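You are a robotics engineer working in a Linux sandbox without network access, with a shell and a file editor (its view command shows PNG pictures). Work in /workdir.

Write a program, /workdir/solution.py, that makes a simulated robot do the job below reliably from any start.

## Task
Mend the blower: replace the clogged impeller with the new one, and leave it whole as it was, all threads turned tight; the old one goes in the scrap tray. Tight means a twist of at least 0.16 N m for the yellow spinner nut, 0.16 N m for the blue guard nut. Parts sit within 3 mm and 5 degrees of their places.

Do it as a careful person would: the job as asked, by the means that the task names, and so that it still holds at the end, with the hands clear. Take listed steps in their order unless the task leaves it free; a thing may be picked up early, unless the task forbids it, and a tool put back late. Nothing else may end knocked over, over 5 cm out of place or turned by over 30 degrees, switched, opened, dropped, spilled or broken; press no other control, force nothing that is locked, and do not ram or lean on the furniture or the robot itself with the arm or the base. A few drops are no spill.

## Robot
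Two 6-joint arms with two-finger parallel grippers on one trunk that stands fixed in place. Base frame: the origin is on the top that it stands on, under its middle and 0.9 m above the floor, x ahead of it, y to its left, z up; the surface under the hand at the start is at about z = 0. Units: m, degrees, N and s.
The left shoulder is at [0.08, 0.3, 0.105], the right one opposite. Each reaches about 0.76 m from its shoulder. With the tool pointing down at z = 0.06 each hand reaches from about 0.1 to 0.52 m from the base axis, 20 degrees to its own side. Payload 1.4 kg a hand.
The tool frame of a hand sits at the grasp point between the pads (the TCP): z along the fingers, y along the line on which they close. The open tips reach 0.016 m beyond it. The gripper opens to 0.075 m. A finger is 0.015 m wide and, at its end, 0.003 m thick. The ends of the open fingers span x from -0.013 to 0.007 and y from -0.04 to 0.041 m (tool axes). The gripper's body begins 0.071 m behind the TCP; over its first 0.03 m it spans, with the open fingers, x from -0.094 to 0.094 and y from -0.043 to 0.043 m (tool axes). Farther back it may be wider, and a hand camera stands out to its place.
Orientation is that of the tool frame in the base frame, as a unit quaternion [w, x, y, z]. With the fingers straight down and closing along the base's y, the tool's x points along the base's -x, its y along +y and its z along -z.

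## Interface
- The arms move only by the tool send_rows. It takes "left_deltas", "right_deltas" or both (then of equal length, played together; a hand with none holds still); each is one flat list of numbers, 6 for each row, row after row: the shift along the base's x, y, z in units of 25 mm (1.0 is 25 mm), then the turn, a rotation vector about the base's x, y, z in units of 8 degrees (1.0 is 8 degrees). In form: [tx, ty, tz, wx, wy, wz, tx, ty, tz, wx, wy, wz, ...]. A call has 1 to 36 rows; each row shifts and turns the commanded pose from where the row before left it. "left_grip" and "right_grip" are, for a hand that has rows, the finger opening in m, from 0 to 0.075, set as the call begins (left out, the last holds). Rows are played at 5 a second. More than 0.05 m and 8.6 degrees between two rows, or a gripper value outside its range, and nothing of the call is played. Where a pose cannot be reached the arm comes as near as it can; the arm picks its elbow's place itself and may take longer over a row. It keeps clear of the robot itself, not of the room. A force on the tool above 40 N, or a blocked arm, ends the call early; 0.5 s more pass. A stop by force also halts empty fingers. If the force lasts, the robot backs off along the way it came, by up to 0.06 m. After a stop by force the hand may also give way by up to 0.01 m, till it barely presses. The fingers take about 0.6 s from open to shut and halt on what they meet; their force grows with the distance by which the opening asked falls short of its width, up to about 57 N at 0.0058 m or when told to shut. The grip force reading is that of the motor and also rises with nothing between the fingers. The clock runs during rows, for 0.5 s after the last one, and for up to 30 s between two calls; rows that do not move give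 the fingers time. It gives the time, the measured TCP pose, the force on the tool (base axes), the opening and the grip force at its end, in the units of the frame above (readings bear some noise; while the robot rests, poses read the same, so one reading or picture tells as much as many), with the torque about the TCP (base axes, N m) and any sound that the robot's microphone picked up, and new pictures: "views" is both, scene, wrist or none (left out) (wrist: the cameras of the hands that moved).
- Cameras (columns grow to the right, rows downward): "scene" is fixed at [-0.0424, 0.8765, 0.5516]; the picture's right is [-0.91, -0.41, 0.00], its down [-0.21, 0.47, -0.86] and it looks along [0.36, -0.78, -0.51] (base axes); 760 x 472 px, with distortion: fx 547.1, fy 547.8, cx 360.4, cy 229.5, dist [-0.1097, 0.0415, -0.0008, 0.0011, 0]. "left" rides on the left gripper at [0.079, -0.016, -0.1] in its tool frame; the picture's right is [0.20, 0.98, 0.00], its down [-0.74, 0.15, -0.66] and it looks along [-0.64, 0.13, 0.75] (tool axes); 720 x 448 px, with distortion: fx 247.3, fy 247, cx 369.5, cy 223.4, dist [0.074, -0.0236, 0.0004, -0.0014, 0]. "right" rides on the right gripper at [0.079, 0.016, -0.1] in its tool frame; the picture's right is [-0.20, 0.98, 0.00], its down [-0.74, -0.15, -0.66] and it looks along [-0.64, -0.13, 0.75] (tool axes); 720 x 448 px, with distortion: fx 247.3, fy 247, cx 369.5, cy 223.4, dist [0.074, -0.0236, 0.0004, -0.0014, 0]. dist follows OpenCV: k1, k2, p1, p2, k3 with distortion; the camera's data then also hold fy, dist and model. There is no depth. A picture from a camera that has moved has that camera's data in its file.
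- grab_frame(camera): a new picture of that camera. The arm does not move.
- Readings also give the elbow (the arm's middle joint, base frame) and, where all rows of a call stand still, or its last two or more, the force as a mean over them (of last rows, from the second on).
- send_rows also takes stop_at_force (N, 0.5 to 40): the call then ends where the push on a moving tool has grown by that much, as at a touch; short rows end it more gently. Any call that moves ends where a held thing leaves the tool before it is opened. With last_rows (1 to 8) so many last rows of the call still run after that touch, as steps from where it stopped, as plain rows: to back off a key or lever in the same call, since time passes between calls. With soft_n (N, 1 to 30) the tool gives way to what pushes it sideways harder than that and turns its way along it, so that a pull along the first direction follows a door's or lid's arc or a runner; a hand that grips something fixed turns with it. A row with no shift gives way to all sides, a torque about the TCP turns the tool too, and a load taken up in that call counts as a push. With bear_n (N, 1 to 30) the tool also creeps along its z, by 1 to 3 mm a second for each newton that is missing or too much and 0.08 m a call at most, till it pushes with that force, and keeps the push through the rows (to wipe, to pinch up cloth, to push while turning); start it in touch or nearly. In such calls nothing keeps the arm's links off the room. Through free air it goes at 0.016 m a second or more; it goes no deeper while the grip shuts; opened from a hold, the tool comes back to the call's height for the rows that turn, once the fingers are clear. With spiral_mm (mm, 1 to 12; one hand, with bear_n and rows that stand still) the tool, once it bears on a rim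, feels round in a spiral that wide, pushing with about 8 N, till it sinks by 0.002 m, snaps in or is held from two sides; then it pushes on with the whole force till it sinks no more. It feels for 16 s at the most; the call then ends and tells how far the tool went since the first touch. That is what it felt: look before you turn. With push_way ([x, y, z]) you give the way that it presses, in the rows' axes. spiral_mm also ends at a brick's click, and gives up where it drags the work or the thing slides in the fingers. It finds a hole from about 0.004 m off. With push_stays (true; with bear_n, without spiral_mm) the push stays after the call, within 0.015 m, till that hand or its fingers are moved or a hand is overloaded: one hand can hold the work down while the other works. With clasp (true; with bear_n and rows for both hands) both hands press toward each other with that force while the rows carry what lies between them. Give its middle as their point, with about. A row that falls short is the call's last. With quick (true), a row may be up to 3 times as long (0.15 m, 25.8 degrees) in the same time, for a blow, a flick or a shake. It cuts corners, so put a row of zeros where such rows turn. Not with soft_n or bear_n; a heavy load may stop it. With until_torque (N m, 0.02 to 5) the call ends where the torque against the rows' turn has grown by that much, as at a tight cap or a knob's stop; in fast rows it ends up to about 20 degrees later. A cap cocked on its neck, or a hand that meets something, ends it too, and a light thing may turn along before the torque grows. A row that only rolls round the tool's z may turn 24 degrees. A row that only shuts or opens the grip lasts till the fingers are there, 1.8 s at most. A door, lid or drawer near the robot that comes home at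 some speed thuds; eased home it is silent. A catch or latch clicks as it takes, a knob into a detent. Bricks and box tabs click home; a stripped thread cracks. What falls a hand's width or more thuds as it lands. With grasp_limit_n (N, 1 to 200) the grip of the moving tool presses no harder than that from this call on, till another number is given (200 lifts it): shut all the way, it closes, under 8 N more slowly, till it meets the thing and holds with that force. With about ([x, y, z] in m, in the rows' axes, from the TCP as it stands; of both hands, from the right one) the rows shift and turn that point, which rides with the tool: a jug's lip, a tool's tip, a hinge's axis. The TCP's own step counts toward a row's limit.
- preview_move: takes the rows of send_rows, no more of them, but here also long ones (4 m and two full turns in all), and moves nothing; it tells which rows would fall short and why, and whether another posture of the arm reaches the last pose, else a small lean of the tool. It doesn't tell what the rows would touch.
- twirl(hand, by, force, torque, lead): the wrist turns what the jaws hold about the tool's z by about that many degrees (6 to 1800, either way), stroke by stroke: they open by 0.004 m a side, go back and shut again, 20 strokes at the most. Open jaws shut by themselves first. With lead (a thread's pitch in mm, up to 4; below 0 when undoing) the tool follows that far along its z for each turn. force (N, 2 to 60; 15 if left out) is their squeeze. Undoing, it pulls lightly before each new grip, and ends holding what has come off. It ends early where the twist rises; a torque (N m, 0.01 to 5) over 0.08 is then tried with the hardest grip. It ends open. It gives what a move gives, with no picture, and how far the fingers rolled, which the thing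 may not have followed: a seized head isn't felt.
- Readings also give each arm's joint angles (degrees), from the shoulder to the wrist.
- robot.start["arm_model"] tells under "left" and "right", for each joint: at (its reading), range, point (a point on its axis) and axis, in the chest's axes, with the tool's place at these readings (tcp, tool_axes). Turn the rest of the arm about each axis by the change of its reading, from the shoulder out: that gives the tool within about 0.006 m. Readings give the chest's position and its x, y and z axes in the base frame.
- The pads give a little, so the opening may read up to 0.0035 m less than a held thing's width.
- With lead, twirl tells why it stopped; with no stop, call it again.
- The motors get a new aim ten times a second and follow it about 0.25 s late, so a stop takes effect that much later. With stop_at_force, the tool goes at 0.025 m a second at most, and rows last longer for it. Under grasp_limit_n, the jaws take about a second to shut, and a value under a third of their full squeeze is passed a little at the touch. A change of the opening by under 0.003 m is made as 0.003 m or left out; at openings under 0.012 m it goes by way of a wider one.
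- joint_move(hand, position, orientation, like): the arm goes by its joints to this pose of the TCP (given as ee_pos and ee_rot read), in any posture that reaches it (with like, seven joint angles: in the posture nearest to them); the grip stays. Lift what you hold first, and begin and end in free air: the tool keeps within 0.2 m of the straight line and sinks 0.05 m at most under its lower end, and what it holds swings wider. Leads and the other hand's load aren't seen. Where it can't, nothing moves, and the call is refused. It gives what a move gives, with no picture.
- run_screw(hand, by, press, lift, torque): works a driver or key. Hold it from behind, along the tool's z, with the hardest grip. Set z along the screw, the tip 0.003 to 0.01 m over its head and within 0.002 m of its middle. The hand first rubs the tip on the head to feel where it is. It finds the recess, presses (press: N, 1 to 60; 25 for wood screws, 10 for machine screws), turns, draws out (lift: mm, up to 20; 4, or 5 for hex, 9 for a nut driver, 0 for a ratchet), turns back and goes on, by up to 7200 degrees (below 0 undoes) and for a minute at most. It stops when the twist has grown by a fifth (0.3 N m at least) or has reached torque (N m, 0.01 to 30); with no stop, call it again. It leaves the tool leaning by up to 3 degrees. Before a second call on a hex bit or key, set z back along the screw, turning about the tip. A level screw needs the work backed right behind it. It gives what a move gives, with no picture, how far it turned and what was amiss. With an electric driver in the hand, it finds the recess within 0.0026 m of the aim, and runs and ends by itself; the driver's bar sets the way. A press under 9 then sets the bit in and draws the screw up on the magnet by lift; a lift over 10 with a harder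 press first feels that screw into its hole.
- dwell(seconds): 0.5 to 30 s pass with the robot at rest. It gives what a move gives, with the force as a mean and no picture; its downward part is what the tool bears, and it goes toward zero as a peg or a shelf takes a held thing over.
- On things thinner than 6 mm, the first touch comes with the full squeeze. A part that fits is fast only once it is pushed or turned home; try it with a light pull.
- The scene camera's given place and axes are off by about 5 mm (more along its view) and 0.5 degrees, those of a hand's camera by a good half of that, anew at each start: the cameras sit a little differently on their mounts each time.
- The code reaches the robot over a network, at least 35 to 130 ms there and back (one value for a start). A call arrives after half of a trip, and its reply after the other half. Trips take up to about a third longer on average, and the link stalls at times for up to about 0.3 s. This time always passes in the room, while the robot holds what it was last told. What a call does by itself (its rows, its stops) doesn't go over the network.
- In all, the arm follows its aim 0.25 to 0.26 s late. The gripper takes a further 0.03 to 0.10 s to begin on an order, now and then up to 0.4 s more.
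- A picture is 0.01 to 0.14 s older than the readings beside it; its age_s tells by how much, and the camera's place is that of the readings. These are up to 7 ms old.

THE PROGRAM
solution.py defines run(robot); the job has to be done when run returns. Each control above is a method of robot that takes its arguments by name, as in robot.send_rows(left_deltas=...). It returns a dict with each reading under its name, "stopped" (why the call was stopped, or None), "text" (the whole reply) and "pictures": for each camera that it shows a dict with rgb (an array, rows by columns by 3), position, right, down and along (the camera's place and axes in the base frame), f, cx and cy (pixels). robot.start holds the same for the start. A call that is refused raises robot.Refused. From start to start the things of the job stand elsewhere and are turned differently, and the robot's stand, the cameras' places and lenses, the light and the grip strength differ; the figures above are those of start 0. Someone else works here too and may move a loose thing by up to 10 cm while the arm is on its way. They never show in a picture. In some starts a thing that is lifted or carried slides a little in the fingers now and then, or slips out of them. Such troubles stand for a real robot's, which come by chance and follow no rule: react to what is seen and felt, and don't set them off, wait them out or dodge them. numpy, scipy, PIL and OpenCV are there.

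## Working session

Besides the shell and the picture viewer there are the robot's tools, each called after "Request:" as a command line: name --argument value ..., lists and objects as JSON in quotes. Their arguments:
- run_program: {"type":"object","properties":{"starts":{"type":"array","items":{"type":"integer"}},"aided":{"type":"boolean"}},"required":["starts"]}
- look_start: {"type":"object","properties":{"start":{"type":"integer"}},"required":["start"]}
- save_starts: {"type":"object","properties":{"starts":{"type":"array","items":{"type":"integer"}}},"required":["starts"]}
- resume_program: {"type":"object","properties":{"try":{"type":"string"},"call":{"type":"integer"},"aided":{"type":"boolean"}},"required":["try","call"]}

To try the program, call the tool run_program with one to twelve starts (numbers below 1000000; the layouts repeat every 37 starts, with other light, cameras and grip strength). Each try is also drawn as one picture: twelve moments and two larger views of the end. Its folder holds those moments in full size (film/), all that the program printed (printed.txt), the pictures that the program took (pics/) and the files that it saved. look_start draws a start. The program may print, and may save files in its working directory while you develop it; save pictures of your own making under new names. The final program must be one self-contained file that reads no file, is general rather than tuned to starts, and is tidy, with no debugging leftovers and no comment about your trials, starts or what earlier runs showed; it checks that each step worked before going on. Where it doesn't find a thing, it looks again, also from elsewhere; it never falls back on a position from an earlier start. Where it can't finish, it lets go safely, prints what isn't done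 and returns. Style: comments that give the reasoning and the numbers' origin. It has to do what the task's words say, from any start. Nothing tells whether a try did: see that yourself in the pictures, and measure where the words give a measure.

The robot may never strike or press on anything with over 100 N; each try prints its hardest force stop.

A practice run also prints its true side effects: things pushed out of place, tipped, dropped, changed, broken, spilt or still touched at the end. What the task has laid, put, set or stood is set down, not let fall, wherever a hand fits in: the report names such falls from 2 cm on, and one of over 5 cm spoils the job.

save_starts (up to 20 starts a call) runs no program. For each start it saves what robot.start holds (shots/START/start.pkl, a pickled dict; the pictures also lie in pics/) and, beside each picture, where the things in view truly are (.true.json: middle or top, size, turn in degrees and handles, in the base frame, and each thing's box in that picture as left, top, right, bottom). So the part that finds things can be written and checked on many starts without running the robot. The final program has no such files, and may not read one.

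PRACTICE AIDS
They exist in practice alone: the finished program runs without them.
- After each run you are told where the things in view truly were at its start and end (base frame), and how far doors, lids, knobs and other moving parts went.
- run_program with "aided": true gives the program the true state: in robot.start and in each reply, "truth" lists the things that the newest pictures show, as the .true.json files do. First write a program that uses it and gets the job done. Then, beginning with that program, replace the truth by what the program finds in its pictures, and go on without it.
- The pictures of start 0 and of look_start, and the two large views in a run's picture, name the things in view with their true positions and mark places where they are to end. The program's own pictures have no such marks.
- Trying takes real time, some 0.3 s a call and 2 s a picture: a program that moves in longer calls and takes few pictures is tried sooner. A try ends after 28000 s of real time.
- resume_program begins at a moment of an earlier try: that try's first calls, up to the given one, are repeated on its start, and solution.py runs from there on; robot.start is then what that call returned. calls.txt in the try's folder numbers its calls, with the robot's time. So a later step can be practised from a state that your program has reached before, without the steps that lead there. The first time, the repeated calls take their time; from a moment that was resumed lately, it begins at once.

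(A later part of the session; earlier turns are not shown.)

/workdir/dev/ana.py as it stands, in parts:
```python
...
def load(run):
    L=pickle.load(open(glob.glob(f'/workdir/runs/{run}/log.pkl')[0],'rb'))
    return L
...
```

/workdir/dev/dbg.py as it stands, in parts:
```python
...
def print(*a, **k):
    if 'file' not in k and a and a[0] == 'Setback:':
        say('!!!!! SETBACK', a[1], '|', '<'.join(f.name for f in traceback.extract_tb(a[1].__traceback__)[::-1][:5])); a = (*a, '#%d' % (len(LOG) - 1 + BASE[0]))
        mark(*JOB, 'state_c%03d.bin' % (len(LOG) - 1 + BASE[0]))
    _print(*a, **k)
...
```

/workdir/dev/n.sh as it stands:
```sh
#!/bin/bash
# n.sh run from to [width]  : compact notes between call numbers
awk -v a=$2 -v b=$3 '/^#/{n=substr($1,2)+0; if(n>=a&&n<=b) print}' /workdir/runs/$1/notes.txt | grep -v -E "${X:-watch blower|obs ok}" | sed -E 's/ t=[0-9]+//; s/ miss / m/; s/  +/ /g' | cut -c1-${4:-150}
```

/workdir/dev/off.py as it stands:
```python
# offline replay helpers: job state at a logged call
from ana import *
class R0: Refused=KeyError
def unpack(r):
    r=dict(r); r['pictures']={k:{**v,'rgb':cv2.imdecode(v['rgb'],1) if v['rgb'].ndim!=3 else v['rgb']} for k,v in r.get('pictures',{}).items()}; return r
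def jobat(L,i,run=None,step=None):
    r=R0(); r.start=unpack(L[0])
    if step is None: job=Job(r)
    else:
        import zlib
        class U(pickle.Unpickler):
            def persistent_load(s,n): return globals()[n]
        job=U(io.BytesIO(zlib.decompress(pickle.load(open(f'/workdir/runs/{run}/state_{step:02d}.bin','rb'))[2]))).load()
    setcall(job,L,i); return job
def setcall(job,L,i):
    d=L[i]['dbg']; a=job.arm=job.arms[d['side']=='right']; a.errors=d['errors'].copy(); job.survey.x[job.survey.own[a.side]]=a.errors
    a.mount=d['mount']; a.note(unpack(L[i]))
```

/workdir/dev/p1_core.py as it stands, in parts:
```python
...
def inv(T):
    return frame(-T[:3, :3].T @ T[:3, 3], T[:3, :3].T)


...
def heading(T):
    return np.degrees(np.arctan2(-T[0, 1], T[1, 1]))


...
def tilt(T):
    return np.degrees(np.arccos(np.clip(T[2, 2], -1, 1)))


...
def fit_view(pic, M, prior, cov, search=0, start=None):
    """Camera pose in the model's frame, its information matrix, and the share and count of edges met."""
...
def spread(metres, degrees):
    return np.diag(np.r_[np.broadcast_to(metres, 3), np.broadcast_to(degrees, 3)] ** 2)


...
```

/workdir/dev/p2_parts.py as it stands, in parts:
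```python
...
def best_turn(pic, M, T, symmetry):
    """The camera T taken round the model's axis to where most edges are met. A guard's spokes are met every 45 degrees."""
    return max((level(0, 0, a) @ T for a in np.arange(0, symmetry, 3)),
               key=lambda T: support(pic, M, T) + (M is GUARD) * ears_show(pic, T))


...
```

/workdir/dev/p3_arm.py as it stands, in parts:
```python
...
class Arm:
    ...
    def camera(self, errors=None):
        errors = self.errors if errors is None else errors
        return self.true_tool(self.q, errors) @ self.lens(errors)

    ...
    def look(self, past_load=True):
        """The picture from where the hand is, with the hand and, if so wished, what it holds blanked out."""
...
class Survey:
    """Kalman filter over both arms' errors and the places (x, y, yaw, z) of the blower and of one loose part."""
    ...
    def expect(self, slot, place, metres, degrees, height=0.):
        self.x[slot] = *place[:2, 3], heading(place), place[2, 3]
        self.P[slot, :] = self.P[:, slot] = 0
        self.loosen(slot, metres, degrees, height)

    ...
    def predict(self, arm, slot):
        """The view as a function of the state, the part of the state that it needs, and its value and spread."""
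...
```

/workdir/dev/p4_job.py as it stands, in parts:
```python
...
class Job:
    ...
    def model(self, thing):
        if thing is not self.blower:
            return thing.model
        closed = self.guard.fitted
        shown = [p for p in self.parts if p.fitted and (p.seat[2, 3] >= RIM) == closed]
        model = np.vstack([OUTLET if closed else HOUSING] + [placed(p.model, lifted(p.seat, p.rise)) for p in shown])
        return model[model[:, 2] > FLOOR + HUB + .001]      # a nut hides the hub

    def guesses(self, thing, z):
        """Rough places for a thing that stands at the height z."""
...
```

```bash
cd /workdir/dev; cat > sp1.py <<'E'
from off import *
import glob
def trial(run,i):
    L=load(run); job=jobat(L,i); arm=job.arm; th=job.blower; model=job.model(th); pic_,eye=arm.look(),arm.camera()
    out=[]
    for guess in job.guesses(th,0.):
        job.survey.expect(Survey.LOOSE,guess,.01,8,.003)
        *_,T,S=job.survey.predict(arm,Survey.LOOSE)
        T,_,share,met=fit_view(pic_,model,T,S,30); h=[(round(share,2),met)]
        for _ in range(2):
            T,_,share,met=fit_view(pic_,model,best_turn(pic_,model,T,360),spread(.005,2),26*(share<.5)); h.append((round(share,2),met))
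        P=eye@inv(T)
        out.append((np.round(guess[:2,3],3),round(heading(guess)),h,np.round(P[:3,3],3),round(heading(P)),round(tilt(P),1)))
    print(run,i,len(model)); [print('   ',o) for o in out]
for a in sys.argv[1:]:
    r,i=a.split(':'); trial(r,int(i))
E
python3 sp1.py 036_start299:3 034_start106:3 036_start323:3 036_start328:3 036_start297:3; for d in ../runs/03[0246]_start*; do grep -a -m2 'spot blower' $d/notes.txt | sed -E 's/ t=[0-9]+//' | tr '\n' ' ' | cut -c1-110; echo " ${d##*_}"; done
```

```text
036_start299 3 901
    (array([0.32, 0.16]), 150, [(np.float64(0.14), 52), (np.float64(0.12), 46), (np.float64(0.1), 40)], array([ 0.28,  0.17, -0.01]), -32, np.float64(8.5))
    (array([0.31, 0.17]), -150, [(np.float64(0.14), 53), (np.float64(0.17), 60), (np.float64(0.2), 67)], array([0.31, 0.18, 0.01]), -126, np.float64(4.1))
    (array([0.49, 0.23]), 180, [(np.float64(0.2), 70), (np.float64(0.18), 63), (np.float64(0.18), 62)], array([ 0.49,  0.24, -0.01]), -178, np.float64(3.8))
034_start106 3 901
    (array([0.3 , 0.09]), -90, [(np.float64(0.18), 63), (np.float64(0.18), 63), (np.float64(0.61), 207)], array([0.3 , 0.09, 0.01]), -79, np.float64(2.5))
    (array([0.33, 0.09]), 120, [(np.float64(0.17), 57), (np.float64(0.17), 58), (np.float64(0.17), 58)], array([ 0.33,  0.11, -0.01]), -55, np.float64(3.7))
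    (array([0.3 , 0.06]), -60, [(np.float64(0.18), 57), (np.float64(0.6), 205), (np.float64(0.61), 208)], array([0.3 , 0.09, 0.01]), -79, np.float64(2.8))
036_start323 3 901
    (array([0.37, 0.13]), 60, [(np.float64(0.78), 287), (np.float64(0.8), 311), (np.float64(0.8), 310)], array([ 0.37,  0.13, -0.01]), -115, np.float64(4.6))
    (array([0.39, 0.11]), 60, [(np.float64(0.78), 287), (np.float64(0.79), 309), (np.float64(0.8), 310)], array([ 0.37,  0.13, -0.01]), -115, np.float64(4.6))
    (array([0.47, 0.21]), -30, [(np.float64(0.17), 67), (np.float64(0.16), 63), (np.float64(0.16), 64)], array([0.47, 0.21, 0.01]), -30, np.float64(1.5))
036_start328 3 901
    (array([0.3 , 0.09]), -90, [(np.float64(0.37), 127), (np.float64(0.74), 249), (np.float64(0.74), 247)], array([0.3 , 0.09, 0.01]), -79, np.float64(3.8))
    (array([0.32, 0.09]), 120, [(np.float64(0.42), 127), (np.float64(0.74), 248), (np.float64(0.74), 247)], array([0.3 , 0.09, 0.01]), -79, np.float64(3.8))
    (array([0.3 , 0.06]), -60, [(np.float64(0.2), 61), (np.float64(0.21), 65), (np.float64(0.2), 64)], array([ 0.31,  0.11, -0.  ]), -78, np.float64(9.1))
036_start297 3 901
    (array([0.25, 0.11]), 150, [(np.float64(0.56), 172), (np.float64(0.81), 233), (np.float64(0.81), 234)], array([0.25, 0.11, 0.  ]), -65, np.float64(3.3))
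    (array([0.23, 0.17]), -120, [(np.float64(0.09), 33), (np.float64(0.12), 42), (np.float64(0.13), 47)], array([ 0.22,  0.15, -0.01]), -158, np.float64(2.2))
    (array([0.26, 0.13]), 150, [(np.float64(0.28), 85), (np.float64(0.81), 234), (np.float64(0.81), 233)], array([0.25, 0.11, 0.  ]), -65, np.float64(3.3))
#3      spot blower None 0.00  #5      spot blower [314.3 -75.8 -74.9] 211.00  
 start26
#3      spot blower None 0.00  #5      spot blower [297.3 -128.2 -46.6] 240.00  
 start28
#3      spot blower None 0.00  #5      spot blower [257.8 -75.1 -100.8] 188.00  
 start29
#3      spot blower None 0.00  #5      spot blower [271.6 -83.0 -87.8] 186.00  
 start30
#3      spot blower None 0.00  #5      spot blower [246.6 -116.3 -78.3] 222.00  
 start33
#3      spot blower None 0.00  #5      spot blower [282.8 -100.5 36.4] 213.00  
 start36
#3      spot blower [252.3 112.6 -65.4] 227.00  
 start38
#3      spot blower [321.2 151.7 -125.3] 291.00  
 start40
#3      spot blower None 0.00  #5      spot blower [293.8 -123.1 -111.9] 280.00  
 start76
#3      spot blower None 0.00  #5      spot blower [258.1 -117.8 -85.3] 223.00  
 start78
#3      spot blower None 0.00  #5      spot blower [245.3 -100.9 -110.0] 203.00  
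 start79
#3      spot blower None 0.00  #5      spot blower [288.4 -125.5 -84.8] 255.00  
 start80
#3      spot blower None 0.00  #5      spot blower [324.8 -112.5 -46.3] 243.00  
 start85
#3      spot blower [208.8 110.2 -107.6] 220.00  
 start87
#3      spot blower [221.9 113.6 -22.5] 242.00  
 start88
#3      spot blower None 0.00  #5      spot blower [259.5 -138.1 -97.7] 229.00  
 start89
#3      spot blower None 0.00  #5      spot blower [198.6 -110.5 -87.1] 204.00  
 start90
#3      spot blower None 0.00  #5      spot blower [265.1 -80.8 -118.5] 187.00  
 start91
#3      spot blower [282.5 205.6 -63.3] 291.00  
 start92
#3      spot blower None 0.00  #5      spot blower [226.5 -62.4 -87.8] 149.00  
 start93
#3      spot blower [368.1 126.1 -114.9] 296.00  
 start101
#3      spot blower [387.6 156.8 -80.9] 276.00  
 start105
#3      spot blower None 0.00  #5      spot blower None 0.00  
 start106
#3      spot blower None 0.00  #5      spot blower [177.7 -163.4 -89.8] 192.00  
 start108
#3      spot blower [304.2 111.9 -54.5] 246.00  
 start109
#3      spot blower None 0.00  #5      spot blower [257.9 -115.5 -85.0] 234.00  
 start115
#3      spot blower None 0.00  #5      spot blower [258.6 -137.7 -97.2] 221.00  
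 start126
#3      spot blower None 0.00  #5      spot blower [348.7 -113.5 -89.5] 266.00  
 start94
#3      spot blower None 0.00  #5      spot blower [339.4 -112.8 -54.0] 236.00  
 start95
#3      spot blower None 0.00  #5      spot blower [319.8 -153.7 -87.3] 319.00  
 start96
#3      spot blower None 0.00  #5      spot blower [390.6 -102.0 -102.5] 274.00  
 start97
#3      spot blower None 0.00  #5      spot blower [176.7 -86.1 90.7] 178.00  
 start98
#3      spot blower [252.6 112.1 -65.4] 235.00  
 start297
#3      spot blower None 0.00  #5      spot blower None 0.00  
 start299
#3      spot blower None 0.00  #5      spot blower [258.9 -116.3 -85.2] 223.00  
 start300
#3      spot blower None 0.00  #5      spot blower [288.8 -126.8 -84.5] 273.00  
 start302
#3      spot blower None 0.00  #5      spot blower [335.0 -115.8 -74.2] 260.00  
 start306
#3      spot blower None 0.00  #5      spot blower [260.5 -139.4 -97.4] 221.00  
 start311
#3      spot blower None 0.00  #5      spot blower [351.2 -114.2 -89.7] 276.00  
 start316
#3      spot blower None 0.00  #5      spot blower [178.7 -87.2 -89.3] 188.00  
 start320
#3      spot blower [367.8 126.7 -115.2] 310.00  
 start323
#3      spot blower [304.2 86.1 -79.2] 248.00  
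 start328
#3      spot blower None 0.00  #5      spot blower [177.2 -161.3 -90.0] 201.00  
 start330
#3      spot blower None 0.00  #5      spot blower [282.6 -100.2 -143.5] 236.00  
 start332
```

```bash
cd /workdir/dev; ./n.sh 036_start332 200 232 135 | grep -v -E 'settle|lower<|watch clog' ; echo; grep -a -E 'SETBACK|=====' ../runs/036_start316/notes.txt | cut -c1-120 | tail -8; grep -a -h -i -E 'fell|fall|drop' ../runs/03[56]*/printed.txt ../runs/03[56]*/calls.txt | cut -c1-160 | sort | uniq -c | sort -rn | head
```

```text
#200 pick<take r [284.5 -109.0 78.4] y-20 l20 m[-0.6 0.4 -0.6 -0.0 0.2 0.1] F [0.6 0.9 1.2] Mz 0.00 w22.6 
#201 lift<pick r [284.5 -109.7 87.2] y-20 l20 m[-0.5 -0.3 -1.8 -0.0 0.2 0.1] F [0.2 0.7 -1.8] Mz -0.03 w22.6 
#202 lift<pick r [284.1 -109.5 96.7] y-20 l20 m[-1.0 -0.1 -2.3 -0.1 0.1 0.0] F [0.4 -1.0 -2.1] Mz 0.00 w22.6 
#203 lift<pick r [284.3 -109.8 107.5] y-20 l20 m[-0.7 -0.4 -1.5 -0.1 0.2 0.1] F [0.0 0.0 -1.6] Mz -0.01 w22.6 
#204 lift<pick r [284.1 -110.1 117.9] y-20 l20 m[-0.9 -0.7 -1.1 -0.0 0.1 0.1] F [0.0 0.3 -1.3] Mz -0.03 w0.0 stopped in row 3 (right ha
#204 !!!!! SETBACK the clogged impeller left the fingers | check_load<send<line<lift<pick
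#205 back_off<<module> r [283.8 -109.7 117.6] y-20 l20 m[-1.0 -0.9 -0.6 -0.1 -0.2 0.1] F [-0.1 -0.2 -0.2] Mz 0.00 w42.5 
#206 back_off<<module> r [282.3 -110.2 199.6] y-20 l23 m[-1.5 -0.5 -0.4 -0.1 -0.2 -0.1] F [0.5 0.0 -1.6] Mz 0.03 w42.5 
#207 travel<search r [281.8 -110.6 200.2] y40 l13 m[-0.5 -0.4 0.2 0.2 -0.4 -0.3] F [-0.8 -0.9 -1.4] Mz 0.00 w42.5 P 
#207 astray clogged impeller [282.8 -109.5 49.1 0.1 171.9] 99.76 
#208 travel<inspect r [283.5 -108.9 130.3] y40 l0 m[0.7 0.6 1.2 0.2 -0.1 -0.2] F [-0.2 -0.3 0.6] Mz -0.02 w42.5 P 
#208 astray clogged impeller [282.7 -109.4 48.9 0.3 167.9] 89.91 
#209 travel<approach r [284.1 -108.3 198.3] y40 l13 m[0.5 0.5 -1.7 0.1 -0.0 0.0] F [-1.2 -1.1 -2.0] Mz -0.03 w42.5 
#210 travel<approach r [283.7 -109.1 200.1] y-19 l21 m[0.1 0.4 0.1 0.1 0.0 0.1] F [1.5 0.5 1.7] Mz 0.00 w42.5 
#211 travel<approach r [283.0 -110.3 140.2] y-19 l20 m[-0.6 -0.9 1.2 0.1 -0.2 0.1] F [0.0 0.0 -1.3] Mz 0.01 w42.5 P 
#212 travel<approach r [283.3 -109.5 102.6] y-19 l20 m[-0.9 0.1 1.6 0.1 -0.3 0.2] F [0.6 0.8 1.1] Mz -0.02 w42.5 P 
#213 approach<take r [283.7 -109.7 79.8] y-19 l20 m[-0.7 -0.7 0.8 0.2 -0.1 0.1] F [-1.1 -0.6 2.1] Mz -0.01 w42.5 
#215 pick<take r [284.5 -109.8 78.4] y-20 l20 m[0.1 -0.8 -0.6 -0.2 -0.0 0.1] F [-0.7 -0.8 -0.1] Mz -0.02 w22.2 
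#216 lift<pick r [284.5 -108.8 87.7] y-19 l20 m[0.0 0.2 -1.2 -0.2 -0.0 0.3] F [0.1 -1.0 -1.8] Mz 0.02 w22.2 
#217 lift<pick r [284.9 -109.3 96.6] y-19 l20 m[0.5 -0.3 -2.4 -0.3 0.1 0.2] F [0.5 0.6 -2.3] Mz 0.02 w22.2 
#218 lift<pick r [284.8 -109.2 107.7] y-19 l20 m[0.4 -0.2 -1.3 -0.3 0.1 0.3] F [0.2 -0.2 -1.9] Mz -0.02 w22.2 
#219 lift<pick r [285.5 -109.1 117.4] y-19 l20 m[1.1 -0.1 -1.6 -0.1 -0.0 0.2] F [0.0 -0.1 -1.2] Mz -0.03 w22.2 
#220 lift<pick r [285.7 -109.1 127.0] y-19 l20 m[1.3 -0.1 -2.0 -0.1 -0.0 0.2] F [0.2 0.4 -1.9] Mz -0.01 w22.2 
#221 lift<pick r [284.3 -108.2 164.9] y-19 l20 m[-0.2 0.8 -1.1 -0.0 -0.2 0.2] F [-0.9 -1.8 -2.6] Mz 0.01 w22.2 P 
#221 held share 0.88 n 60 [0.0 -0.9 -0.4 0.2 -0.0 -0.0] to seat [-0.2 1.6 86.8 -0.1 -0.0 125.3] tilt 0.1 
#222 travel<scrap_old r [283.8 -107.8 198.2] y-19 l21 m[-0.5 0.4 -1.8 -0.2 0.1 0.1] F [-1.5 -1.6 -2.6] Mz -0.02 w22.2 
#223 travel<scrap_old r [381.1 135.5 197.1] y54 l40 m[-0.7 -2.4 -2.9 -0.4 0.1 -0.2] F [1.9 3.3 2.0] Mz 0.01 w22.2 
#224 travel<scrap_old r [381.7 137.8 86.5] y54 l25 m[-0.1 -0.1 -2.5 0.1 0.0 0.0] F [-1.5 -3.0 -0.8] Mz 0.04 w22.2 P 
#224 held share 0.82 n 56 [-0.2 -0.8 0.2 0.2 0.2 -0.0] to seat [98.4 249.3 8.4 5.3 5.4 -161.5] tilt 5.3 
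#224 spot scrap tray [381.0 150.0 80.0] 0.29 
#224 watch scrap tray True 
#225 travel<scrap_old r [382.7 149.1 86.8] y54 l27 m[1.3 -0.5 -2.4 -0.0 0.2 -0.0] F [-1.8 -4.3 -1.7] Mz -0.01 w22.2 P 
#225 held share 0.88 n 60 [-0.1 -0.7 -0.0 0.1 0.1 -0.0] to seat [99.8 261.4 8.9 7.1 7.6 -160.7] tilt 7.3 
#225 spot scrap tray [381.0 150.0 80.0] 0.31 
#225 watch scrap tray True 
#226 put_down<scrap_old r [380.9 148.6 41.7] y55 l25 m[-0.6 -1.1 -1.4 -0.1 0.2 0.1] F [1.6 2.8 -0.3] Mz 0.01 w22.2 

#254 t=549 ===== 8 screw the spinner nut on tight
#312 t=698 ===== 9 fit the guard
#347 t=746 ===== 10 screw the first guard nut on tight
#354 t=766 !!!!! SETBACK the blue nut left the fingers | check_load<send<line<travel<line_up
#378 t=821 !!!!! SETBACK the blue nut left the fingers | check_load<send<line<travel<park
#558 t=1193 ===== 11 screw the second guard nut on tight
#624 t=1345 ===== 12 take the hands clear
#625 t=1349 ===== end
      2 Setback: practice drop guard #139
      1 Setback: practice drop yellow nut #405
      1 Setback: practice drop yellow nut #365
      1 Setback: practice drop yellow nut #300
      1 Setback: practice drop yellow nut #211
      1 Setback: practice drop yellow nut #207
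      1 Setback: practice drop yellow nut #191
      1 Setback: practice drop yellow nut #182
      1 Setback: practice drop new impeller #284
      1 Setback: practice drop guard #403
```

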